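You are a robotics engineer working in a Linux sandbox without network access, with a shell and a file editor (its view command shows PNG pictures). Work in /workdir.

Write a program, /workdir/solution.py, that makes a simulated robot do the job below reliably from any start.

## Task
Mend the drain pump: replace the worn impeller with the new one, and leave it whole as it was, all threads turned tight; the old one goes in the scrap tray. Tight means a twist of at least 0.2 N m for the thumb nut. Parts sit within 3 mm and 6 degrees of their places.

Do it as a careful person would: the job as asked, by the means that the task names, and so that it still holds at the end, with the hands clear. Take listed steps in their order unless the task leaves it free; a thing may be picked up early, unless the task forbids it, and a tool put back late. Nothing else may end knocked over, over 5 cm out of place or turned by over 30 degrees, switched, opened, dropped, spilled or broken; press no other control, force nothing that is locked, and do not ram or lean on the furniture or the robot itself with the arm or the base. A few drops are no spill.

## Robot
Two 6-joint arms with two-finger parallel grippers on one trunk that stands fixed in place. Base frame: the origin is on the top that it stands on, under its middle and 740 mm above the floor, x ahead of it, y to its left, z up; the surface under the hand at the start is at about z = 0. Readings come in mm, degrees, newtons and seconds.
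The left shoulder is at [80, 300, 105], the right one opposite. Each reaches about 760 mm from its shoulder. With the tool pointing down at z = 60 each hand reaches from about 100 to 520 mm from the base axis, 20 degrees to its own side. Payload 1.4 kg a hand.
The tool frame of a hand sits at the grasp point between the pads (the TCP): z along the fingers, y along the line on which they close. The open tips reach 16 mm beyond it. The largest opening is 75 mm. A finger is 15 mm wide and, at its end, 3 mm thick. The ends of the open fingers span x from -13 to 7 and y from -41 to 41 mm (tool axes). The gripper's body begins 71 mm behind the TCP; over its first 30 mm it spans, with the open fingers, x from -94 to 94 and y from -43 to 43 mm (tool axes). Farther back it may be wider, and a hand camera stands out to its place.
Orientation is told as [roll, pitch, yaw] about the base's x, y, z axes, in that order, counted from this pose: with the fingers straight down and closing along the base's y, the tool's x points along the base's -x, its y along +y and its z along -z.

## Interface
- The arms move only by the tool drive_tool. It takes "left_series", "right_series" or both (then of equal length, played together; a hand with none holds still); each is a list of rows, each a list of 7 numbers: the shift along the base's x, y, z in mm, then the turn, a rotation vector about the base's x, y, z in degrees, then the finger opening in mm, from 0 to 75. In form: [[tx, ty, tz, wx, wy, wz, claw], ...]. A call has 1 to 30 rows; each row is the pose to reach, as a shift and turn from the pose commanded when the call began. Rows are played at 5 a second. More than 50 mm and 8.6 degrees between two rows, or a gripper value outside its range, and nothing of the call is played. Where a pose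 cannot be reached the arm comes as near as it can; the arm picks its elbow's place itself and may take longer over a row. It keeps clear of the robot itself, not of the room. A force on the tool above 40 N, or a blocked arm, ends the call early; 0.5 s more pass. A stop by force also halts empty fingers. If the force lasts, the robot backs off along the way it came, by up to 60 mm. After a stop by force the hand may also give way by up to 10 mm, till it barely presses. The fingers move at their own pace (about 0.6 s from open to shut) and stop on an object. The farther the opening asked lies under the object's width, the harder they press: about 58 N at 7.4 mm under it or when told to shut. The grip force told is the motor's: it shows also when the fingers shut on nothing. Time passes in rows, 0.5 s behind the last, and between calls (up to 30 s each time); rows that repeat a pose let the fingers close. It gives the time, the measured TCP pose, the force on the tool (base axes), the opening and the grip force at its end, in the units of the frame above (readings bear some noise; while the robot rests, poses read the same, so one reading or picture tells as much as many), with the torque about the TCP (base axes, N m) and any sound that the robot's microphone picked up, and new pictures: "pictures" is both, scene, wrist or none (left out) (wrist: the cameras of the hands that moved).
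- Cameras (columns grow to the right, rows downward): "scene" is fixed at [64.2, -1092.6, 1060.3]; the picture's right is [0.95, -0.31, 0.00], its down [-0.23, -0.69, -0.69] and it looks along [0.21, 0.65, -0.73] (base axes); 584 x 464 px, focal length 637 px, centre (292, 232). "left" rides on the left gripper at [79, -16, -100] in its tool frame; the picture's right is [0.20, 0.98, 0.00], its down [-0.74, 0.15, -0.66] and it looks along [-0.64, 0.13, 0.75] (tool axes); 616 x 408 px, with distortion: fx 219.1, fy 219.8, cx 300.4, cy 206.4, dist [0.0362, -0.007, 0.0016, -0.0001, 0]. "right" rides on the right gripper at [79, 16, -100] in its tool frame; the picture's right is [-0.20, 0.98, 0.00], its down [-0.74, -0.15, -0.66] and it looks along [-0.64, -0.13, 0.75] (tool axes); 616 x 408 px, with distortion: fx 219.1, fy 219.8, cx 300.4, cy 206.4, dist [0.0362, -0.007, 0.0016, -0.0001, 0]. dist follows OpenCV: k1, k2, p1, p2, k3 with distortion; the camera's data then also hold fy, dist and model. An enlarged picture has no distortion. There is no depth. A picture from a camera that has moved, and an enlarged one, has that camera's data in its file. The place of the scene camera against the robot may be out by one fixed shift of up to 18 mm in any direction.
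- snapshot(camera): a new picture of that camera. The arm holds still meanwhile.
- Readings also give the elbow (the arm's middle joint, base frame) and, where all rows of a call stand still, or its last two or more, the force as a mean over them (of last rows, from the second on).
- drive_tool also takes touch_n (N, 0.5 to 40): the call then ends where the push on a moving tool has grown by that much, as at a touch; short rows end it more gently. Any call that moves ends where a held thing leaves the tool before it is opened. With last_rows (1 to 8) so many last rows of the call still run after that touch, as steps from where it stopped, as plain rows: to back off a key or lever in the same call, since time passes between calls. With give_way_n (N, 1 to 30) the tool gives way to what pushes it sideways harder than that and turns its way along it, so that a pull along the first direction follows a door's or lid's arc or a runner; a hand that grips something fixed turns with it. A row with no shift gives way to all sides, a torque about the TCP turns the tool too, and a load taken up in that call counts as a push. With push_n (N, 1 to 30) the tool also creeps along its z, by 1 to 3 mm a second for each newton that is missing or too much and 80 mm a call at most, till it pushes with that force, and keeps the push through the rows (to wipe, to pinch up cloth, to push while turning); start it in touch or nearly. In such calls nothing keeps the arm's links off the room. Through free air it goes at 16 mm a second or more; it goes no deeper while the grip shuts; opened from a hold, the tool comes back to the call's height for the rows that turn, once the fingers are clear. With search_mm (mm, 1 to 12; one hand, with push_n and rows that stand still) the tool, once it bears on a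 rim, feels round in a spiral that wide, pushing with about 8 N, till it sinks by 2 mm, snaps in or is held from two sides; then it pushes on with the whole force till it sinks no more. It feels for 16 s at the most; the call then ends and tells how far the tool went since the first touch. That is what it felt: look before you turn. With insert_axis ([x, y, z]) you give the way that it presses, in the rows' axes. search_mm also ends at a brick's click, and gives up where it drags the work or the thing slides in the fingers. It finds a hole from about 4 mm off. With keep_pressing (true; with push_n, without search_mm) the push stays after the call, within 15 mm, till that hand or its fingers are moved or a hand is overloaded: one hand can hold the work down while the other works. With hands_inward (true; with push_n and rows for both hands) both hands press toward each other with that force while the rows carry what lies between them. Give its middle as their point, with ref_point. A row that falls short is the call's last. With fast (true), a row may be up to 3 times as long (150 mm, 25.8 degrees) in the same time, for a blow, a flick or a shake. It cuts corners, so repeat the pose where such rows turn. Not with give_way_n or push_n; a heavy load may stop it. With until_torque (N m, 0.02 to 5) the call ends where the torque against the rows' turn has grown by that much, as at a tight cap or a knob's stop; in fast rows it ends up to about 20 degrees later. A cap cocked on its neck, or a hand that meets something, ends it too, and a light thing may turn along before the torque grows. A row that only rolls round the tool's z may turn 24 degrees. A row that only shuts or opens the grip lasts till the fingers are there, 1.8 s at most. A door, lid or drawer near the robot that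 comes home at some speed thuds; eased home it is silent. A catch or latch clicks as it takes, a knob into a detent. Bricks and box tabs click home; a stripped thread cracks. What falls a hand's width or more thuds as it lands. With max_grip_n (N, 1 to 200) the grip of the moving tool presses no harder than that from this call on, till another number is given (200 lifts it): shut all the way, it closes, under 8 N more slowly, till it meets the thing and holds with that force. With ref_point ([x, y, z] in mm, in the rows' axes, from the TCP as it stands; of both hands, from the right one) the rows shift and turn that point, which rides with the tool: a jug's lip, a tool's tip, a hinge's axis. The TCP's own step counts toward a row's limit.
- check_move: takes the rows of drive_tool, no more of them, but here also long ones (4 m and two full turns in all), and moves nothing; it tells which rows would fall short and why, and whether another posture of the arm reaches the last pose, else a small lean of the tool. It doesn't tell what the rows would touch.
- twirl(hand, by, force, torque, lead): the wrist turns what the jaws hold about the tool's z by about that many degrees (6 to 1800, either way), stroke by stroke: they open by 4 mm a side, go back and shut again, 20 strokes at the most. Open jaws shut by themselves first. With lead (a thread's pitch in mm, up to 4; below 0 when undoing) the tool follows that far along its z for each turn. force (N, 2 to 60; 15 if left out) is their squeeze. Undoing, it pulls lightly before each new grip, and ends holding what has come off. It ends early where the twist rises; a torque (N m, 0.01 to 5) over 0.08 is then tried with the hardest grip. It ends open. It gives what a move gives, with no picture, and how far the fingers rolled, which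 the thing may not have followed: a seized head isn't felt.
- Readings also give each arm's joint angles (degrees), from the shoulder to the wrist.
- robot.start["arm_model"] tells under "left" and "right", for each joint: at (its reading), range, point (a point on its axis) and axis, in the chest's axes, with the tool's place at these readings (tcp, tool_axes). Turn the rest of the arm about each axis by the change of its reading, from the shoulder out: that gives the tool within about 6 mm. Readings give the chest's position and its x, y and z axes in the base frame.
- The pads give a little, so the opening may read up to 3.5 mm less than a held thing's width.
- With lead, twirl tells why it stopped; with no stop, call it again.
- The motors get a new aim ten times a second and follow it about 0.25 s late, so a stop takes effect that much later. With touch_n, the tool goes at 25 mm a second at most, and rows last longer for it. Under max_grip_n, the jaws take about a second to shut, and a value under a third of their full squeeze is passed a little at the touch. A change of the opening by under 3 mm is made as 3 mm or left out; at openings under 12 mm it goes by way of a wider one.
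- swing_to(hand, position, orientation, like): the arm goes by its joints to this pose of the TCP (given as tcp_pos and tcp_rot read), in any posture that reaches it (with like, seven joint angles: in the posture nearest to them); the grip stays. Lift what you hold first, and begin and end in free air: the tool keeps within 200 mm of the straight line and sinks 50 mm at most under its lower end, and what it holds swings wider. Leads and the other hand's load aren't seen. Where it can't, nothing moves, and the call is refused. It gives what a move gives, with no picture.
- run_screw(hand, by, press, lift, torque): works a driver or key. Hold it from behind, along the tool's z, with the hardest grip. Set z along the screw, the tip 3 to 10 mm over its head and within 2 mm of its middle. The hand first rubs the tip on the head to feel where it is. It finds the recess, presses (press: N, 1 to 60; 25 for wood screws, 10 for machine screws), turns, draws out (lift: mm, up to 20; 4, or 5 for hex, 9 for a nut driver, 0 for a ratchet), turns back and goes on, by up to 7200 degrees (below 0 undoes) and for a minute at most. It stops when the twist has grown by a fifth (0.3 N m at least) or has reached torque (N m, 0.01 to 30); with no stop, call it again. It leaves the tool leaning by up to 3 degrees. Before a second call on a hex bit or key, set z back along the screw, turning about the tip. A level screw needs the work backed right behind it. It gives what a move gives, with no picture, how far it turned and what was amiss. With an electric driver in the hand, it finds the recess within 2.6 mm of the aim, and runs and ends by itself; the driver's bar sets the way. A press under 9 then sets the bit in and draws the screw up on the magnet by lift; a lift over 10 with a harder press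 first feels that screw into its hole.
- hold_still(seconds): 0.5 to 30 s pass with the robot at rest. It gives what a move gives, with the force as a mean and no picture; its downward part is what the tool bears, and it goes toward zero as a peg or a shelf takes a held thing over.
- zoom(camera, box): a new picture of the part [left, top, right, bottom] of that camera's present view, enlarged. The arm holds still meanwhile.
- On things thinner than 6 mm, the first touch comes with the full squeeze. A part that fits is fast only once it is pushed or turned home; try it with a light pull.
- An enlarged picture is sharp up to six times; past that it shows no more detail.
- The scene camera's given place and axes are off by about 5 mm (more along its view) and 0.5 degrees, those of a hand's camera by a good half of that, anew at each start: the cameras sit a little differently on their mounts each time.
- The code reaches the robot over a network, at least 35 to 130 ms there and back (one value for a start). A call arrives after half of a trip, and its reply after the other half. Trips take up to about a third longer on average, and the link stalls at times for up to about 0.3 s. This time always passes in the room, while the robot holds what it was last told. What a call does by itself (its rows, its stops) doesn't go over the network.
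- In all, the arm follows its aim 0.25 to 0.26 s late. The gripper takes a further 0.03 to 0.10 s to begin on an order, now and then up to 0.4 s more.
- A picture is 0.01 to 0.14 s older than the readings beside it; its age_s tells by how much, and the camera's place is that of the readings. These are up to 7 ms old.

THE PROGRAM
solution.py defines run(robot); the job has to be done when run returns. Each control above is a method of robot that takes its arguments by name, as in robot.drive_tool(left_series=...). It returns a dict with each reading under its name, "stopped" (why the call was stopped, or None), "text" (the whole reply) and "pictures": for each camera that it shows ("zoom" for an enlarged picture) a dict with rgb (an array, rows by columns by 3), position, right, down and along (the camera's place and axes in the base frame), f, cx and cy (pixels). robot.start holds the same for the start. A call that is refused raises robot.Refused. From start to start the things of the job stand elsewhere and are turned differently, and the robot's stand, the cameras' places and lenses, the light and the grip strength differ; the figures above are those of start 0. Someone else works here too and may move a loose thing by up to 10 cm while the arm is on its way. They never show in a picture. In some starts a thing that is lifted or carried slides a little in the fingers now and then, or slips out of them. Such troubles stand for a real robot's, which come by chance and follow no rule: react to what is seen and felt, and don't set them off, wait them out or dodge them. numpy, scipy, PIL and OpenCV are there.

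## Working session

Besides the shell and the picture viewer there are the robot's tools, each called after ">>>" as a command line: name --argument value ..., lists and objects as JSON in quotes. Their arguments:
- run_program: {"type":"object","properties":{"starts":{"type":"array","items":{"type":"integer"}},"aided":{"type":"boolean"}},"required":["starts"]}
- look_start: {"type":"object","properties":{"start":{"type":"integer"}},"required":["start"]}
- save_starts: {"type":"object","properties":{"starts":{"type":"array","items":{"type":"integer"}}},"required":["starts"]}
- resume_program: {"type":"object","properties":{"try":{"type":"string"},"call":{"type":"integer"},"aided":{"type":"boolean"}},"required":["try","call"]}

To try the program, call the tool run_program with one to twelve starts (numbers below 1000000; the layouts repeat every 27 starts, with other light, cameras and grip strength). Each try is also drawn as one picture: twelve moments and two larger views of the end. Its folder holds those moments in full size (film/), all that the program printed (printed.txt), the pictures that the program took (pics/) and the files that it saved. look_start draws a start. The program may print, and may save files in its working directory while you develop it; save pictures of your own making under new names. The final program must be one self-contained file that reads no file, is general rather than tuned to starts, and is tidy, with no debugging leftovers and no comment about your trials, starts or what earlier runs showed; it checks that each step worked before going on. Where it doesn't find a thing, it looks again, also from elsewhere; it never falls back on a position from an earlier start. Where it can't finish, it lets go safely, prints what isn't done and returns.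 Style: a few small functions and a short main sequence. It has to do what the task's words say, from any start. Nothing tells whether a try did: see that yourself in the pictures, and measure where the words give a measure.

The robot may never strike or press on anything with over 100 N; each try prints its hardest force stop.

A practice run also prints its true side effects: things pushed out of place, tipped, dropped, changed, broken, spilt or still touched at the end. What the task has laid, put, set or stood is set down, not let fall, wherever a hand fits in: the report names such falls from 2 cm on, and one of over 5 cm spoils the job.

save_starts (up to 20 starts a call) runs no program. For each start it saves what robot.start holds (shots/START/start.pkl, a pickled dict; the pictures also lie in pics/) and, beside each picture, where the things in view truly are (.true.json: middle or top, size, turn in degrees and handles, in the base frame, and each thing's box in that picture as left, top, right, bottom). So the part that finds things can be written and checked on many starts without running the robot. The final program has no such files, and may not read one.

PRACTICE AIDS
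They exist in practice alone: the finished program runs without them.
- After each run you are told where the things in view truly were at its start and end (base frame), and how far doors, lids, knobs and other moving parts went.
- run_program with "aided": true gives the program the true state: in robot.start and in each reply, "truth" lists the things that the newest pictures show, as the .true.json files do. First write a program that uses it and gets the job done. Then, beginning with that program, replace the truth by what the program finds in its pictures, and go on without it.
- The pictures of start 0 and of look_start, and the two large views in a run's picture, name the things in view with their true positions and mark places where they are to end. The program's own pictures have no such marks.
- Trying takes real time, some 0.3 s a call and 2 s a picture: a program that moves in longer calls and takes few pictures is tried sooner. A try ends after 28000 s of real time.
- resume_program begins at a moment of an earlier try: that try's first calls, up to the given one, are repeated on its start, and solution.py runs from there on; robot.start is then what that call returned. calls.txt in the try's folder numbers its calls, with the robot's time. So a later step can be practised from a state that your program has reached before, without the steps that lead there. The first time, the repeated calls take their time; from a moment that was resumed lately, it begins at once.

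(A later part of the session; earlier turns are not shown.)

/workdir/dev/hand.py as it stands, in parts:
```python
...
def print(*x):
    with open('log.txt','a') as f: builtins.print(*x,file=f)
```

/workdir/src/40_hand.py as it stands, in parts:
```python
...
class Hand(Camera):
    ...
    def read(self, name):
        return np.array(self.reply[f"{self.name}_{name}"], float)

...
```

View /tmp/m.png

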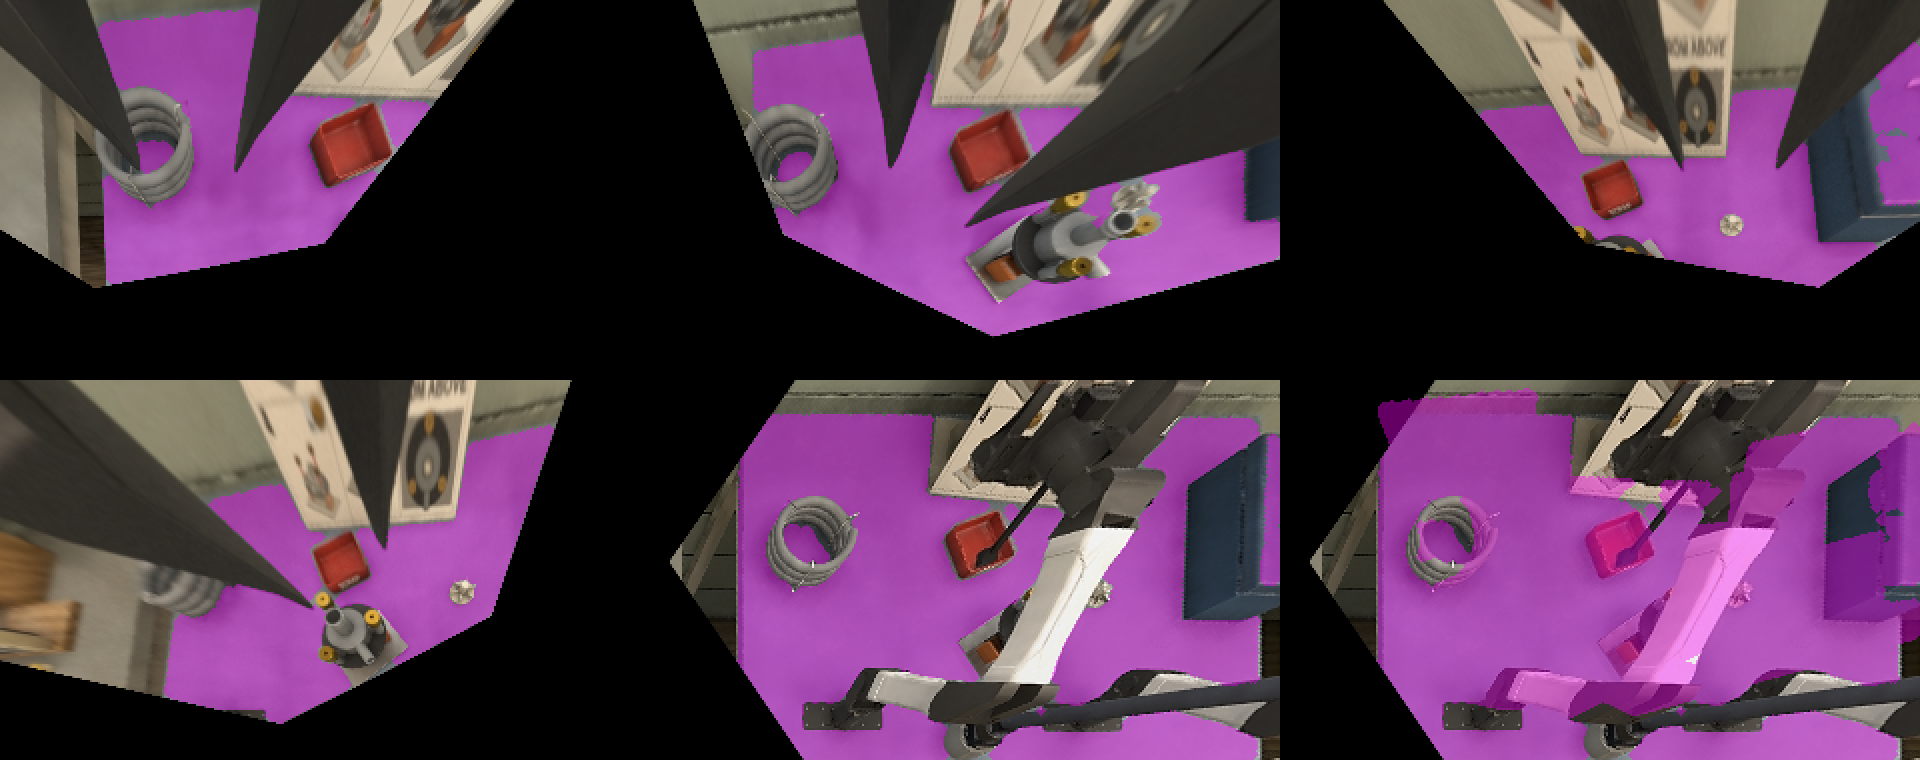

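```bash
cd /workdir && grep -n -B1 -A42 'STEP study cover call 38' runs/033_start61/log.txt | grep -v '    \. ' | cut -c1-150; grep -n 'spot . pump\|spot .. pump' runs/033_start61/log.txt | head; echo; sed -n "$(grep -n 'STEP mount thumb nut call 361' runs/033_start56/log.txt | cut -d: -f1),+75p" runs/033_start56/log.txt | grep -v '    \. ' | cut -c1-150
```

```text
54-   spot 19 new impeller 0.82 [ 398.5 -579.2   -2. ] [ 2.2 -0.7 34.9] (382, -564, 12, -25, 0)
55:STEP study cover call 38 97
56- plan cover 4.65 right
58- travel right level 90 [ 400.8 -442.3  163.1] [-22.4  23.6  64.3  82.3  88.5   3.8]
60-   see 20 pump 0.09 [ 400.7 -468.2  -23.8] [  0.8  -0.1 155.4] (379, -368, 51, -144, 0)
61-TROUBLE the pump is not where it should be
65- travel right level 90 [ 141.  -493.7  200. ] [-67.3 -15.1  97.6  82.6  90.    0. ]
67- travel right level 90 [ 257.3 -228.2  200. ] [ 20.  -15.1  97.6  82.6  90.   -0. ]
69-   candidate [ 340. -380.    0.] 0.45
70-   spot 21 pump 0.89 [ 347.6 -384.6  -15.7] [  -3.1   -3.8 -148.8] (379, -368, 51, -144, 0)
71-STEP study cover call 50 149
72- plan cover 4.36 right
73- travel right level 90 [ 356.9 -386.   143.9] [-15.7  12.8  83.3  78.7  89.7  -1.9]
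75-   see 22 pump 0.07 [ 354.2 -374.5   -4.1] [ -1.2   3.6 -29.6] (379, -368, 51, -144, 0)
76-TROUBLE the pump is not where it should be
80-   candidate [ 370. -365.    0.] 0.44
81-   spot 23 pump 0.92 [ 369.  -357.2   -3.8] [  -4.8   -1.7 -149. ] (379, -368, 51, -144, 0)
82-STEP study cover call 57 187
83- plan cover 4.5 right
84- travel right level 90 [ 376.5 -363.3  155.8] [-12.6  16.2  76.4  82.   92.    1.7]
86-   see 24 pump 0.95 [ 368.2 -357.6   -1.7] [  -4.7   -2.3 -148.9] (379, -368, 51, -144, 0)
87-STEP park thumb nut call 59 196
88- strokes [49, 'right', 10, 61, 201]
89- travel right level 160 [ 404.7 -410.6  141.5] [-18.4  25.9  66.2  82.9  91.4  -0.4]
91-   see 25 pump 0.96 [ 375.  -356.2    2. ] [  -4.6   -2.  -149.1] (379, -368, 51, -144, 0)
92-   see 25 thumb nut 0.87 [ 410.  -408.9   87.2] [ -2.    4.6 -59.3] (412, -413, 99, -144, 0)
93-  miss [  7.2   1.2 -28.1] 0.45 [0. 0. 0. 0. 0. 0.]
95-   see 26 pump 0.87 [ 377.4 -354.4    1.7] [  -4.7   -1.9 -148.8] (379, -368, 51, -144, 0)
96-   see 26 thumb nut 0.92 [ 412.7 -407.2   87. ] [ -1.9   4.7 -59.1] (412, -413, 99, -144, 0)
97-  miss [ 3.2  1.4 -1.7] 0.34 [-0.6  2.4 -1.   0.   0.7  0.7]
20:   spot 6 pump 0.77 [ 399.9 -443.7    3.1] [-0.3  0.8 33.6] (379, -368, 51, -144, 0)
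70:   spot 21 pump 0.89 [ 347.6 -384.6  -15.7] [  -3.1   -3.8 -148.8] (379, -368, 51, -144, 0)
81:   spot 23 pump 0.92 [ 369.  -357.2   -3.8] [  -4.8   -1.7 -149. ] (379, -368, 51, -144, 0)

STEP mount thumb nut call 361 828
 plan thumb nut 27.27 left
 travel left level 90 [156.8   7.4  68.4] [-65.8 -12.5 131.2  29.1  73.8  25.9]
   see 119 thumb nut 0.73 [158.3  12.4  13.2] [-1.7 -1.5 -6. ] (158, 40, 9, -4, 0)
  miss [ -0.6   5.3 -27.7] 0.4 [0. 0. 0. 0. 0. 0.]
   see 120 thumb nut 0.95 [156.7  13.3  13.1] [-3.4 -3.1 -6. ] (158, 40, 9, -4, 0)
  miss [-3.2  1.2  0.1] 2.31 [ 0.2 -0.2 -0.   0.7 -3.2  0.5]
   see 121 thumb nut 0.95 [157.   13.8  14. ] [-3.5 -3.6 -5.9] (158, 40, 9, -4, 0)
  miss [1.3 0.7 1.6] 0.81 [-0.1 -1.  -0.8  1.8 -0.  -0.6]
   see 122 thumb nut 0.91 [155.   15.   14.2] [-3.3 -2.9 -6. ] (158, 40, 9, -4, 0)
  lift 4.5
 travel left level 170 [232.  -54.2 152.2] [-58.7  12.2  84.7  61.3  67.9  47.6]
   see 123 pump 0.27 [ 237.5 -106.2   16. ] [  1.   -1.5 -21.6] (212, -119, 51, -20, 0)
TROUBLE the pump is not where it should be
   candidate [ 210. -165.    0.] 0.61
   spot 124 pump 0.71 [ 221.1 -152.2   16.9] [ -2.5  -5.2 -20.7] (212, -119, 51, -20, 0)
STEP mount thumb nut call 377 855
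 travel left level 180 [233.7 -90.4 157.8] [-60.1  13.4  84.5  53.4  65.8  46.2]
   see 125 pump 0.76 [ 218.2 -149.4   17.4] [ -2.1  -5.2 -20.3] (212, -119, 51, -20, 0)
   see 125 thumb nut 0.74 [236.1 -88.7 138.8] [ -1.8  -4.5 -20.5] (238, -65, 133, -14, 1)
   see 126 thumb nut 0.92 [236.6 -88.6 138.7] [ -2.6  -4.4 -20.5] (238, -65, 133, -14, 1)
  miss [ -6.9  -1.4 -17.8] 1.07 [0. 0. 0. 0. 0. 0.]
   see 127 pump 0.69 [ 218.  -147.3   18.1] [ -2.3  -5.1 -20.3] (212, -119, 51, -20, 0)
   see 127 thumb nut 0.73 [230.4 -88.7 120.5] [ -2.   -5.3 -20.4] (230, -65, 115, -15, 1)
   see 128 thumb nut 0.93 [230.5 -88.1 120.4] [ -2.4  -5.1 -20.4] (230, -65, 115, -15, 1)
  miss [-0.2  0.5  0.9] 0.13 [-0.8  2.6 -4.3  1.4  0.  -1.8]
  lined seen [ 0.3 -0.4 15. ] [-0.1 -0.1 -0.1] true (230, -65, 115, -15, 1) pump (212, -119, 51, -20, 0)
   see 129 pump 0.66 [ 216.9 -148.1   17.4] [ -2.9  -5.1 -20. ] (212, -118, 51, -19, 0)
   see 129 thumb nut 0.79 [230.6 -88.9 110. ] [ -2.5  -5.  -20.1] (231, -65, 105, -14, 0)
   see 130 thumb nut 0.9 [230.5 -88.6 110.1] [ -2.9  -4.9 -20.1] (231, -65, 105, -14, 0)
  inserted 7.3 seen [ 0.7 -0.2  5.9] [-0.   0.2 -0. ] true (231, -65, 105, -14, 0) pump (212, -118, 51, -19, 0)
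   see 131 pump 0.72 [ 218.9 -149.7   17.7] [ -2.9  -5.2 -20.2] (212, -118, 51, -19, 0)
   see 131 thumb nut 0.87 [232.6 -90.2 110.3] [ -2.8  -5.  -20.3] (231, -65, 105, -14, 0)
  released seen [0.7 0.1 6. ] [ 0.   0.2 -0. ] true (231, -65, 105, -14, 0) pump (212, -118, 51, -19, 0)
 strokes [36, 'right', 10, -19, 171]
 travel left level 180 [270.  296.2 200. ] [ -1.  -15.1  97.6  82.6  90.   -0. ]
 travel right level 180 [231.8 -88.9 168.2] [54.7  1.9 90.1 79.3 84.5 -1.9]
   see 132 pump 0.14 [ 202.9 -149.1   16.9] [ -1.6  -3.4 -19.3] (212, -118, 51, -19, 0)
TROUBLE the pump is not where it should be
   candidate [225. -95.   0.] 0.58
   spot 133 pump 0.91 [221.7 -95.4   4.7] [  3.6  -2.1 -20.1] (212, -118, 51, -19, 0)
STEP mount thumb nut call 405 909
 strokes [31, 'right', 10, -25, 175]
 travel right level 90 [235.3 -48.  161.8] [55.9  4.2 89.2 72.6 88.7  0.4]
   see 134 pump 0.92 [216.3 -96.1   2.3] [  3.8  -1.9 -20. ] (212, -118, 51, -19, 0)
   see 134 thumb nut 0.84 [231.1 -48.6 101.4] [  3.7  -1.8 -20. ] (231, -65, 105, -14, 0)
  miss [ -4.8  -1.2 -31.4] 0.2 [0. 0. 0. 0. 0. 0.]
```

```bash
cd /workdir && f=runs/033_start68/log.txt; p(){ sed -n "$(grep -n "$1" $f | head -1 | cut -d: -f1),+$2p" $f | cut -c1-${3:-150}; echo ----; }; p '!! 94 ' 32 | grep -v '    \. '; p 'STEP mount thumb nut call 438' 36 | grep -v '    \. '; p 'STEP mount thumb nut call 597' 120 | grep -v '    \. \| see .* pump' 
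```

```text
  !! 94 195.2 r 25 [ 408.1 -357.3  176.3] lag [ 70.9 141.4 102.2] F [-0.5  0.3  0.4] T [-1 -1  2] gap 22.4 0.2  stopped in row 4 (right hand): the hel
TROUBLE the right arm stopped (stopped in row 4 (right hand): the held thing left the tool; the commanded pose is now the measured one)
   see 41 pump 0.94 [ 367.1 -326.8   -1.8] [   0.4   -2.6 -113.9] 
   see 41 thumb nut 0.05 [ 419.2 -345.4   91.3] [ -2.6  -0.4 -23.8] 
   see 41 thumb nut 0.05 [ 419.4 -345.3   90.5] [ -2.6  -0.4 -23.8] 
   candidate [ 370. -190.    0.] 0.5
   spot 42 thumb nut 0.24 [ 384.5 -191.9   15.3] [   3.4   89.9 -178. ] 
   candidate [ 295. -315.    0.] 0.36
   spot 43 thumb nut 0.22 [ 309.1 -312.4   11. ] [   1.2   89.5 -176. ] 
 travel right level 90 [ 141.5 -493.6  200. ] [-67.2 -15.1  97.6  82.6  90.   -0. ]
   candidate [ 340. -430.    0.] 0.33
   spot 44 thumb nut 0.68 [ 323.1 -414.3   11.3] [164.3  89.8 159.4] 
STEP park thumb nut call 104 411
STEP park thumb nut call 104 411
 strokes [34, 'right', 10, 20, 220]
 travel right level 160 [ 362.3 -266.6  144. ] [ 7.7  7.9 89.1 74.1 87.4  1. ]
   see 45 pump 0.94 [ 371.3 -324.6    0.9] [  -0.    -2.2 -113.6] 
   see 45 thumb nut 0.87 [ 366.5 -265.8   88.8] [ 1.1  1.9 96.4] 
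  miss [  5.   -0.2 -30.1] 0.46 [0. 0. 0. 0. 0. 0.]
   see 46 pump 0.9 [ 371.5 -322.6    0.5] [  -0.4   -2.1 -113.6] 
   see 46 thumb nut 0.87 [ 367.1 -264.2   88.8] [ 1.4  1.6 96.4] 
  miss [ 1.3  1.4 -1.2] 0.67 [-1.   1.5 -0.3 -0.4  1.4  0.1]
   see 47 pump 0.9 [ 371.5 -322.     0.1] [  -0.4   -2.  -113.5] 
   see 47 thumb nut 0.85 [ 366.9 -263.7   88.4] [ 1.3  1.6 96.5] 
  miss [ 1.6 -0.4  0.6] 0.18 [-2.1  3.4 -4.1  0.9  1.  -1.2]
----
STEP mount thumb nut call 438 991
 tumble 707.61 left 90.16 90.16 [-78.8  81.7  14.5  72.5 124.4 109.6] [227.6  75.   13. ]
TROUBLE the thumb nut is not where it should be
   see 153 pump 0.9 [ 356.2 -325.8   -0.9] [  -0.6   -2.8 -111.2] 
   see 153 thumb nut 0.02 [ 410.9 -342.3   91.4] [ -2.8   0.6 -21.3] 
   see 153 thumb nut 0.09 [ 410.7 -342.1   83.7] [ -2.8   0.5 -21.3] 
   candidate [ 390. -190.    0.] 0.7
   spot 154 thumb nut 0.84 [ 397.  -185.4   -6.7] [-0.6  0.2  0.4] 
STEP mount thumb nut call 444 998
 plan thumb nut 28.05 right
 travel right level 140 [ 397.  -185.3   51.3] [18.1 19.7 95.4 57.  84.1 32.2]
   see 155 thumb nut 0.91 [ 409.1 -182.3   -2.5] [-0.8  0.3  0.5] 
  miss [ 11.8   1.4 -27.7] 0.36 [0. 0. 0. 0. 0. 0.]
   see 156 thumb nut 0.9 [ 409.2 -180.9   -2.4] [-1.5 -0.2  0. ] 
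  miss [ 0.6  1.2 -0.7] 1.09 [-0.4 -0.   1.2 -2.2 -0.5  0.3]
   see 157 thumb nut 0.94 [ 408.9 -180.5   -1.7] [-1.7  0.2 -0.2] 
  lift 5.6
 travel right level 160 [ 413.2 -340.9  139. ] [ -3.9  21.3  73.1  82.8  96.1 -58.1]
   see 158 pump 0.9 [ 358.7 -324.2   -1.8] [  -0.    -2.4 -111.2] 
   see 158 thumb nut 0.82 [ 413.3 -343.2  124.3] [ 0.7  2.9 68.7] 
   see 159 thumb nut 0.93 [ 413.6 -343.4  124. ] [ 0.6  2.9 68.7] 
  miss [ -1.2   3.1 -19.9] 0.76 [-0.4 -0.   1.2 -2.2 -0.5  0.3]
   see 160 pump 0.8 [ 360.1 -321.8   -1.4] [   0.3   -2.3 -111.2] 
   see 160 thumb nut 0.89 [ 413.3 -339.9  104.1] [ 0.2  2.6 68.9] 
   see 161 thumb nut 0.93 [ 413.  -340.4  104.7] [-0.1  2.5 68.9] 
  miss [0.3 2.5 0.1] 0.33 [-0.5 -1.9  2.8 -3.2 -0.3  0.9]
----
STEP mount thumb nut call 597 1298
 plan thumb nut 19.91 right
 travel right level 160 [ 410.5 -180.5   56.5] [18.1 22.1 90.7 59.4 82.8 39.8]
   see 202 thumb nut 0.0 [ 410.6 -180.6   -1.6] [-0.5 -0.3 -7.3] 
TROUBLE the thumb nut is not where it should be
   candidate [ 515. -525.    0.] 0.55
   spot 203 thumb nut 0.0 [ 515. -525.    0.] [0. 0. 0.] 
   candidate [ 505. -585.    0.] 0.31
   spot 204 thumb nut 0.0 [ 505. -585.    0.] [0. 0. 0.] 
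 travel right level 130 [ 141.5 -493.6  200. ] [-67.2 -15.1  97.6  82.6  90.   -0. ]
   candidate [ 220. -445.    0.] 0.41
   spot 205 thumb nut 0.76 [ 223.1 -442.2   -1.7] [-0.1  0.7  0.7] 
STEP mount thumb nut call 608 1310
 plan thumb nut 11.56 right
 travel right level 90 [ 223.2 -442.2   56.3] [-42.7 -10.8 127.   57.3  82.2  46.1]
   see 206 thumb nut 0.89 [ 233.2 -447.9   -1.2] [-0.6  1.2  0.5] 
  miss [ 11.7  -6.4 -31.2] 0.92 [0. 0. 0. 0. 0. 0.]
   see 207 thumb nut 0.91 [ 234.8 -446.9    0.5] [-0.9  1.3  0.5] 
  miss [ 2.8 -0.4  1.4] 0.43 [-0.1  2.3 -1.6 -1.5 -0.6  0.9]
   see 208 thumb nut 0.95 [ 234.6 -446.8    1. ] [-1.4  1.7  0.9] 
  miss [-0.7  0.8  0.9] 0.79 [-0.3 -0.6  0.4 -2.  -0.3  0.9]
   see 209 thumb nut 0.87 [ 235.3 -447.3    0.5] [-1.4  1.9  1.2] 
  lift 4.8
 travel right level 170 [ 350.4 -260.2  142. ] [ 8.5  5.3 92.3 73.3 89.  -0.6]
   see 210 thumb nut 0.86 [ 351.1 -263.2  125.7] [ 0.7  1.6 99.7] 
   see 211 thumb nut 0.93 [ 350.5 -263.3  125.9] [ 0.7  1.5 99.7] 
  miss [  4.5  -0.3 -20.8] 0.23 [-0.3 -0.6  0.4 -2.  -0.3  0.9]
   see 212 thumb nut 0.89 [ 355.8 -263.6  104.1] [ 0.8  1.4 99.8] 
   see 213 thumb nut 0.92 [ 355.6 -263.7  104.2] [ 0.6  1.4 99.8] 
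  miss [-0.5  0.9  1.1] 0.45 [-0.1 -2.   0.1 -1.  -0.5  0.9]
   see 214 thumb nut 0.9 [ 354.8 -263.6  105.8] [  1.1   1.6 100.1] 
   see 215 thumb nut 0.92 [ 354.8 -263.6  105.9] [  0.9   1.6 100.1] 
  miss [ 0.5  1.  -0.5] 0.37 [ 0.   0.2 -1.4 -0.6  0.9  3.1]
   see 216 thumb nut 0.9 [ 354.9 -261.2  104.2] [ 1.3  1.2 99.9] 
   see 217 thumb nut 0.9 [ 354.9 -261.2  104. ] [ 1.2  1.1 99.9] 
  miss [ 0.1 -1.2  1.2] 0.26 [-1.  -0.8 -2.1 -0.2 -0.2  1.6]
   see 218 thumb nut 0.9 [ 357.1 -262.8  104. ] [  0.8   1.4 100. ] 
   see 219 thumb nut 0.88 [ 357.  -262.8  104.2] [  0.5   1.5 100. ] 
  miss [-1.8  0.   1.1] 0.61 [-0.8 -1.  -3.8  4.3  0.2  2.5]
   see 220 thumb nut 0.89 [ 354.4 -262.2  105.6] [ 1.5  1.3 99.8] 
   see 221 thumb nut 0.94 [ 353.8 -262.   106.2] [ 1.3  1.  99.8] 
  miss [ 1.  -0.6 -0.7] 0.43 [-0.5 -2.5 -1.5  1.3 -0.3  1.9]
   see 222 thumb nut 0.88 [ 354.6 -263.2  106.4] [ 1.1  1.4 99.9] 
   see 223 thumb nut 0.88 [ 354.6 -263.1  106.4] [ 0.8  1.2 99.9] 
  miss [ 0.6  0.6 -1.1] 0.32 [-0.8 -0.  -2.4  0.6  0.5  1.6]
  lined seen [-0.5  0.6 17. ] [-0.3 -0.1 -0. ]
   see 224 thumb nut 0.87 [ 356.5 -262.6   93.9] [ 0.5  1.2 99.8] 
   see 225 thumb nut 0.93 [ 356.1 -262.5   94.4] [ 0.5  1.2 99.8] 
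  inserted 6.2 seen [ 0.2 -1.2  5.5] [-0.6 -0.1 -0.1]
   see 226 thumb nut 0.84 [ 355.3 -264.4   95.5] [ 1.1  1.4 99.8] 
  released seen [ 0.3 -0.   6.7] [ 0.1  0.  -0. ]
 strokes [33, 'right', 10, 17, 217]
 travel right level 160 [ 354.9 -264.   154.1] [ 7.8  6.6 88.2 76.2 88.5  0.6]
   see 227 thumb nut 0.86 [ 354.9 -266.5   96. ] [ 1.1  1.6 99.5] 
  miss [ -2.3  -1.8 -29.6] 0.32 [-0.8 -0.  -2.4  0.6  0.5  1.6]
   see 228 thumb nut 0.87 [ 354.7 -263.4   95.3] [ 1.3  1.5 99.8] 
  miss [-1.5  2.  -1.8] 0.46 [-1.2 -2.1  1.4 -0.9 -0.4  0.4]
   see 229 thumb nut 0.9 [ 354.7 -263.    95.2] [ 1.3  1.5 99.9] 
  miss [-0.5  1.7 -0.7] 0.23 [ 0.6 -1.2  1.6 -0.7 -0.4  1.4]
   see 230 thumb nut 0.87 [ 354.9 -262.9   95.5] [ 1.3  1.5 99.8] 
  miss [ 1.9 -0.4  0.6] 0.11 [-0.   1.  -1.5  0.1 -0.8  1.1]
   see 231 thumb nut 0.88 [ 355.1 -262.8   95.5] [ 1.2  1.4 99.9] 
  miss [-0.2 -0.8 -0.1] 0.41 [-2.  -0.9  0.7 -1.4  1.2 -1.8]
   see 232 thumb nut 0.88 [ 356.3 -257.3   94.8] [ 0.1  1.3 99.7] 
  stroke 6.56 [ 1.7  5.2 -0.5] 0.09 []  1398
   see 233 thumb nut 0.85 [ 357.  -257.8   94.9] [ 0.   1.3 99.8] 
  stroke 6.59 [-2.5 -5.7  0.2] 0.09 []  1402
   see 234 thumb nut 0.89 [ 356.6 -257.2   94.9] [-0.   1.3 99.6] 
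----
```

```bash
cd /workdir && f=runs/033_start68/log.txt; n=$(grep -n '!! 718 ' $f | cut -d: -f1); sed -n "$((n-32)),$((n+62))p" $f | grep -v ' see ' | cut -c1-150
```

```text
    . 701 1015.5 r 2 [ 357.5 -261.   110.1] lag [ 1.7 -0.5 -1.5] F [4.2 0.8 0.9] T [ 6 21  3] gap 25.2 15.9 True 
   creep 20.0 -0.06 0.36 [4.2 0.8 0.9] 25.2
    . 702 1016.5 r 2 [ 356.6 -262.8  109.9] lag [ 1.9 -2.5 -1.6] F [2.1 2.3 1.1] T [-1 20  4] gap 25.2 15.6 True 
   creep 40.0 -0.05 -0.04 [2.1 2.3 1.1] 25.2
    . 703 1017.4 r 2 [ 355.7 -262.6  110. ] lag [ 2.1 -3.  -1.4] F [ 3.7  0.6 -0.5] T [ 1 20  5] gap 25.2 15.8 True 
   creep 60.0 -0.04 0.38 [ 3.7  0.6 -0.5] 25.2
    . 704 1018.4 r 2 [ 354.5 -262.9  109.9] lag [ 1.6 -4.3 -1.5] F [ 2.1 -0.2  0.1] T [-11   7   8] gap 25.2 15.5 True 
   creep 80.0 -0.01 0.12 [ 2.1 -0.2  0.1] 25.2
    . 705 1019.4 r 2 [ 353.7 -262.5  109.5] lag [ 1.2 -5.1 -1.8] F [0.8 0.9 0.8] T [-11   3   6] gap 25.2 15.1 True 
   creep 100.0 -0.03 0.37 [0.8 0.9 0.8] 25.2
    . 706 1020.3 r 2 [ 353.  -261.9  109.4] lag [ 0.4 -5.7 -1.8] F [ 0.4 -0.1 -0.8] T [-4 -5  6] gap 25.2 15.5 True 
   creep 120.0 -0.03 0.14 [ 0.4 -0.1 -0.8] 25.2
    . 707 1021.3 r 2 [ 352.2 -261.2  109.3] lag [-0.9 -6.1 -1.8] F [-5.6 -1.7 -6.9] T [ 0 -8  9] gap 25.2 15.3 True 
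   creep 140.0 0.0 0.16 [-5.6 -1.7 -6.9] 25.2
    . 708 1022.3 r 2 [ 351.8 -259.7  109.1] lag [-2.1 -5.5 -2. ] F [-4.3 -1.3 -2.4] T [ 1 -1  7] gap 25.2 15.9 True 
   creep 160.0 -0.02 0.15 [-4.3 -1.3 -2.4] 25.2
    . 709 1023.2 r 2 [ 351.9 -259.2  109. ] lag [-3.1 -5.6 -2. ] F [-3.4 -0.3  0.6] T [-11  11   5] gap 25.2 15.4 True 
   creep 180.0 -0.04 0.35 [-3.4 -0.3  0.6] 25.2
    . 710 1024.2 r 1 [ 352.5 -259.   109.1] lag [-2.5 -5.4 -1.9] F [-2.6  0.1 -1.4] T [-5  3  6] gap 38.2 0.0  
    . 711 1027.2 r 12 [ 357.1 -260.4  111. ] lag [ 0.  -0.  -0.6] F [-1.7 -1.4 -0.8] T [-4  2  6] gap 38.2 0.1 True 
  stroke 0.63 [ 0.1  0.4 -0.2] 0.06 []  1558
    . 713 1028.6 r 1 [ 357.6 -260.   111.1] lag [ 0.5  0.4 -0.5] F [-1.3 -0.6 -0.5] T [  0 -11   9] gap 25.2 15.8  
    . 714 1029.6 r 2 [ 357.1 -259.6  111.2] lag [1.2 0.5 0.3] F [4.9 0.1 1.4] T [ 6 32 14] gap 24.7 13.5 True 
   creep 20.0 0.06 0.93 [4.9 0.1 1.4] 24.7
    . 715 1030.5 r 2 [ 357.8 -260.2  111.2] lag [ 3.1 -0.3  0.4] F [2.6 0.5 1.1] T [ 8 25 18] gap 25.2 16.3 True 
   creep 40.0 0.1 1.44 [2.6 0.5 1.1] 25.2
    . 716 1031.5 r 2 [ 359.3 -259.7  111.1] lag [ 5.7 -0.5  0.4] F [2.9 0.1 1.8] T [ 2 11 21] gap 24.7 13.4 True 
   creep 60.0 0.12 1.17 [2.9 0.1 1.8] 24.7
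    . 717 1032.5 r 2 [ 362.1 -259.8  111.3] lag [ 9.2 -1.6  0.6] F [2.4 0.1 0. ] T [ 7 13 13] gap 24.4 12.3 True 
   creep 80.0 0.05 0.97 [2.4 0.1 0. ] 24.4
  !! 718 1033.5 r 2 [ 366.3 -260.2  111.5] lag [13.8 -3.1  0.9] F [ 2.1 -1.   0.4] T [ 3  8 12] gap 22.4 0.6 True stopped in row 2 (right hand): the h
TROUBLE the right arm stopped (stopped in row 2 (right hand): the held thing left the tool; the commanded pose is now the measured one)
    . 719 1034.3 r 1 [ 368.7 -261.7  112. ] lag [ 2.4 -1.5  0.5] F [3.9 1.3 1.8] T [-4  4  1] gap 45.2 0.1  
    . 720 1035.3 r 1 [ 365.2 -262.4  155.5] lag [-1.1 -2.2 -1. ] F [-6.1 -0.6 -4.4] T [ 1 -8  4] gap 45.2 0.0  
    . 721 1036.0 r 0 [ 365.2 -260.8  155.8] lag [-1.1 -0.6 -0.7] F [-2.6 -1.3 -2.4] T [ 2 -2  2] gap 45.2 0.0 sync 
STEP mount thumb nut call 721 1576
 strokes [33, 'right', 10, 18, 218]
 travel right level 160 [ 356.3 -256.8  147. ] [ 9.   5.9 90.5 73.6 88.6  0.5]
    . 722 1038.3 r 7 [ 354.7 -256.9  157.6] lag [2.  0.2 2.1] F [4.7 1.1 3.7] T [-4  6 -7] gap 38.2 0.0  
  miss [ -3.8  -7.3 -30.7] 0.94 [0. 0. 0. 0. 0. 0.]
    . 724 1042.6 r 7 [ 352.4 -263.9  127. ] lag [1.3 0.3 0. ] F [ 0.7 -0.7  1.2] T [-5  6  4] gap 38.2 0.2  
  miss [-1.8  1.2 -0.9] 0.48 [-0.5 -0.7  0.8  1.4  0.3  1.2]
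    . 726 1045.1 r 7 [ 348.5 -262.9  125.2] lag [-2.2 -0.2 -0.9] F [-1.2 -0.9 -0.8] T [-7  3  2] gap 38.2 0.0  
  miss [2.6 0.7 0.9] 0.22 [-0.6  1.3 -2.9  1.6  0.4  0.3]
    . 728 1047.7 r 7 [ 351.6 -261.9  127.3] lag [0.5 0.3 1.2] F [-0.4 -0.7  1.8] T [-5  6  3] gap 38.2 0.1  
  miss [-0.5 -0.5 -1.1] 0.2 [-0.8  1.3 -0.9  0.6 -0.1  1.2]
    . 730 1049.3 r 3 [ 350.6 -262.3  108.5] lag [-0.5 -0.1 -1.5] F [ 0.4 -0.8  1.6] T [-7  6  3] gap 38.2 0.0  
    . 731 1051.5 r 8 [ 356.6 -264.5  110.7] lag [ 0.9  0.7 -0.8] F [-1.   0.2  0.3] T [-8 -4 10] gap 38.2 0.0 True 
  stroke 0.53 [-0.2  4.5 -0.2] 0.1 []  1595
    . 733 1055.0 r 12 [ 356.3 -256.6  109.4] lag [ 0.1 -0.6 -1. ] F [ 1.2 -0.1  0.5] T [-8 -1  6] gap 38.2 0.2 True 
  stroke 0.64 [ 1.4 -3.8  1.4] 0.06 []  1600
    . 735 1058.6 r 12 [ 357.5 -259.4  111.8] lag [-0.9 -0.3  0.3] F [ 1.4 -1.7 -0.9] T [-2  1  9] gap 38.2 0.1 True 
  stroke 0.59 [-0.3 -0.8 -0.9] 0.09 []  1603
    . 737 1060.0 r 1 [ 357.5 -259.   111.7] lag [-0.9  0.1  0.2] F [-1.6 -0.9  0.3] T [4 9 3] gap 25.0 13.7  
    . 738 1060.9 r 2 [ 357.4 -260.5  111.4] lag [ 0.9 -0.9  0.4] F [2.8 0.2 2.2] T [ 2 26 11] gap 25.2 16.7 True 
   creep 20.0 0.02 0.72 [2.8 0.2 2.2] 25.2
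    . 739 1061.9 r 2 [ 358.1 -259.4  111.4] lag [ 2.8 -0.   0.5] F [ 0.5  0.3 -0.6] T [ 1  9 22] gap 25.2 15.0 True 
   creep 40.0 0.13 1.22 [ 0.5  0.3 -0.6] 25.2
    . 740 1062.9 r 2 [ 359.  -260.   111.4] lag [ 4.7 -1.3  0.6] F [ 3.  -0.6 -0.1] T [13 22 10] gap 24.7 12.5 True 
   creep 60.0 0.01 0.51 [ 3.  -0.6 -0.1] 24.7
    . 741 1063.9 r 2 [ 361.7 -259.2  111.7] lag [ 8.2 -1.5  0.9] F [ 3.3 -1.3 -0.4] T [13  9 15] gap 24.7 13.1 True 
   creep 80.0 0.06 0.11 [ 3.3 -1.3 -0.4] 24.7
  !! 742 1065.4 r 2 [ 368.4 -260.9  112.1] lag [15.3 -4.3  1.4] F [-0.2 -1.3 -0.4] T [ 0 -3  1] gap 22.4 0.0 True stopped in row 2 (right hand): the h
TROUBLE the right arm stopped (stopped in row 2 (right hand): the held thing left the tool; the commanded pose is now the measured one)
    . 743 1066.7 r 1 [ 367.7 -261.4  111.9] lag [-0.7 -0.5 -0.2] F [ 1.4 -0.5  0.4] T [2 1 3] gap 45.2 0.0  
    . 744 1067.4 r 1 [ 364.8 -262.3  155.5] lag [-3.6 -1.4 -1.6] F [-2.1  0.1 -3.2] T [ 5 -7  0] gap 45.2 0.2  
    . 745 1068.2 r 0 [ 365.6 -261.4  156.4] lag [-2.8 -0.5 -0.7] F [-2.1  0.1 -2. ] T [-3  2 -2] gap 45.2 0.0 sync 
STEP mount thumb nut call 745 1620
 strokes [33, 'right', 10, 18, 218]
 travel right level 160 [ 356.1 -257.   147.1] [ 9.   5.8 90.7 73.4 88.7  0.5]
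    . 746 1070.5 r 7 [ 352.9 -256.6  155.6] lag [0.4 0.8 0. ] F [4.  0.6 2. ] T [-6  6  2] gap 38.2 0.1  
  miss [ -2.   -7.  -28.4] 0.83 [0. 0. 0. 0. 0. 0.]
    . 748 1074.6 r 7 [ 349.4 -264.3  127.7] lag [-1.6 -0.8  0.4] F [-0.1  0.7  1.1] T [-10   5   6] gap 38.2 0.1  
  miss [ 1.3  1.9 -1.7] 0.44 [ 0.2  3.9 -3.6  1.1  0.5  1.7]
    . 750 1077.1 r 7 [ 351.1 -262.4  124.9] lag [ 0.3 -0.  -1.1] F [-1.1 -0.8  0.2] T [-4  4  5] gap 38.2 0.0  
```

```bash
cd /workdir && cat > dev/twist.py <<'E'
import glob,re,sys,numpy as np
for d in sorted(sum([glob.glob('/workdir/runs/%s_*'%r) for r in sys.argv[1:]],[])):
    L=open(d+'/log.txt').read().split('\n'); seqs=[];cur=[]
    for i,l in enumerate(L):
        if l.startswith('   creep'):
            w=l.split(); F=float(L[i-1].split('gap')[1].split()[1]); cur.append((float(w[1]),float(w[2]),float(w[3]),F))
        elif l.startswith(('  stroke','TROUBLE')) and cur: seqs.append(np.array(cur)); cur=[]
    free=[];seat=[];fin=[];Fs=[];Ff=[];false=0;nf=[]
    for s in seqs:
        light=s[s[:,3]<32]; firm=s[s[:,3]>=32]
        if not len(light): continue
        Fs.append(np.median(light[:,3]))
        if len(firm) and firm[-1,1]>0.3: seat.append(light[-1,1]); fin.append(firm[-1,1]); free+=list(light[:-1,1]); Ff.append(np.median(firm[:,3])); nf.append(len(firm))
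        else: free+=list(light[:,1]); false+=len(firm)>0
    if free: print(d[-11:],'F %.0f/%.0f'%(np.median(Fs),np.median(Ff)),'free top',np.sort(free)[-4:],'seat',seat,'final',fin,nf,'false',false)
E
python3 dev/twist.py 032 033 | sed 's/np.float64//g;s/[()]//g'
```

```text
/032_start0 F 17/56 free top [0.11 0.11 0.11 0.11] seat [0.17, 0.16, 0.15] final [0.4, 0.38, 0.34] [3, 3, 4] false 0
032_start10 F 22/55 free top [0.04 0.04 0.05 0.07] seat [0.19, 0.14, 0.21] final [0.35, 0.41, 0.38] [3, 6, 5] false 0
032_start13 F 16/51 free top [0.07 0.08 0.09 0.11] seat [0.16, 0.24, 0.15] final [0.35, 0.36, 0.35] [4, 4, 3] false 0
032_start16 F 24/50 free top [0.05 0.06 0.06 0.12] seat [0.14, 0.15, 0.14] final [0.37, 0.35, 0.36] [3, 1, 5] false 0
032_start21 F 19/58 free top [0.07 0.07 0.08 0.09] seat [0.2, 0.18, 0.2] final [0.39, 0.34, 0.33] [3, 4, 2] false 0
032_start24 F 24/58 free top [0.04 0.04 0.04 0.04] seat [0.22, 0.17] final [0.4, 0.33] [4, 2] false 0
032_start26 F 20/50 free top [0.05 0.06 0.06 0.12] seat [0.21, 0.15, 0.18] final [0.37, 0.36, 0.4] [4, 3, 3] false 0
/032_start6 F 18/50 free top [0.08 0.08 0.1  0.13] seat [0.24, 0.18, 0.15] final [0.37, 0.35, 0.41] [3, 2, 4] false 0
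/032_start8 F 20/50 free top [0.05 0.05 0.05 0.12] seat [0.21, 0.23, 0.19] final [0.39, 0.5, 0.34] [3, 3, 3] false 0
033_start55 F 25/51 free top [0.07 0.07 0.08 0.08] seat [0.18, 0.23, 0.18] final [0.37, 0.37, 0.39] [4, 2, 4] false 0
033_start56 F 16/55 free top [0.08 0.11 0.12 0.13] seat [0.19, 0.16, 0.16] final [0.41, 0.33, 0.38] [4, 2, 5] false 0
033_start57 F 19/48 free top [0.07 0.1  0.11 0.12] seat [0.2, 0.21, 0.17] final [0.35, 0.34, 0.35] [4, 9, 3] false 0
033_start61 F 21/52 free top [0.07 0.08 0.1  0.11] seat [0.14, 0.19, 0.18] final [0.33, 0.36, 0.36] [9, 3, 2] false 0
033_start65 F 18/58 free top [0.07 0.08 0.09 0.09] seat [0.19, 0.15, 0.22] final [0.33, 0.38, 0.38] [4, 4, 4] false 0
033_start68 F 16/51 free top [0.12 0.13 0.13 0.15] seat [0.18, 0.14, 0.2] final [0.33, 0.38, 0.41] [3, 2, 2] false 1
033_start69 F 22/56 free top [0.07 0.08 0.1  0.11] seat [0.16, 0.19, 0.15] final [0.36, 0.36, 0.35] [3, 2, 4] false 0
033_start72 F 17/56 free top [0.07 0.08 0.09 0.13] seat [0.19, 0.15, 0.15] final [0.36, 0.35, 0.34] [5, 9, 3] false 0
033_start74 F 25/52 free top [0.07 0.07 0.07 0.08] seat [0.18, 0.23, 0.17] final [0.41, 0.37, 0.37] [5, 2, 5] false 0
033_start76 F 30/52 free top [0.06 0.06 0.06 0.11] seat [0.17, 0.27, 0.19] final [0.38, 0.34, 0.35] [6, 2, 2] false 0
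033_start85 F 16/50 free top [0.06 0.06 0.07 0.12] seat [0.17, 0.15, 0.22] final [0.33, 0.41, 0.35] [2, 3, 3] false 0
```

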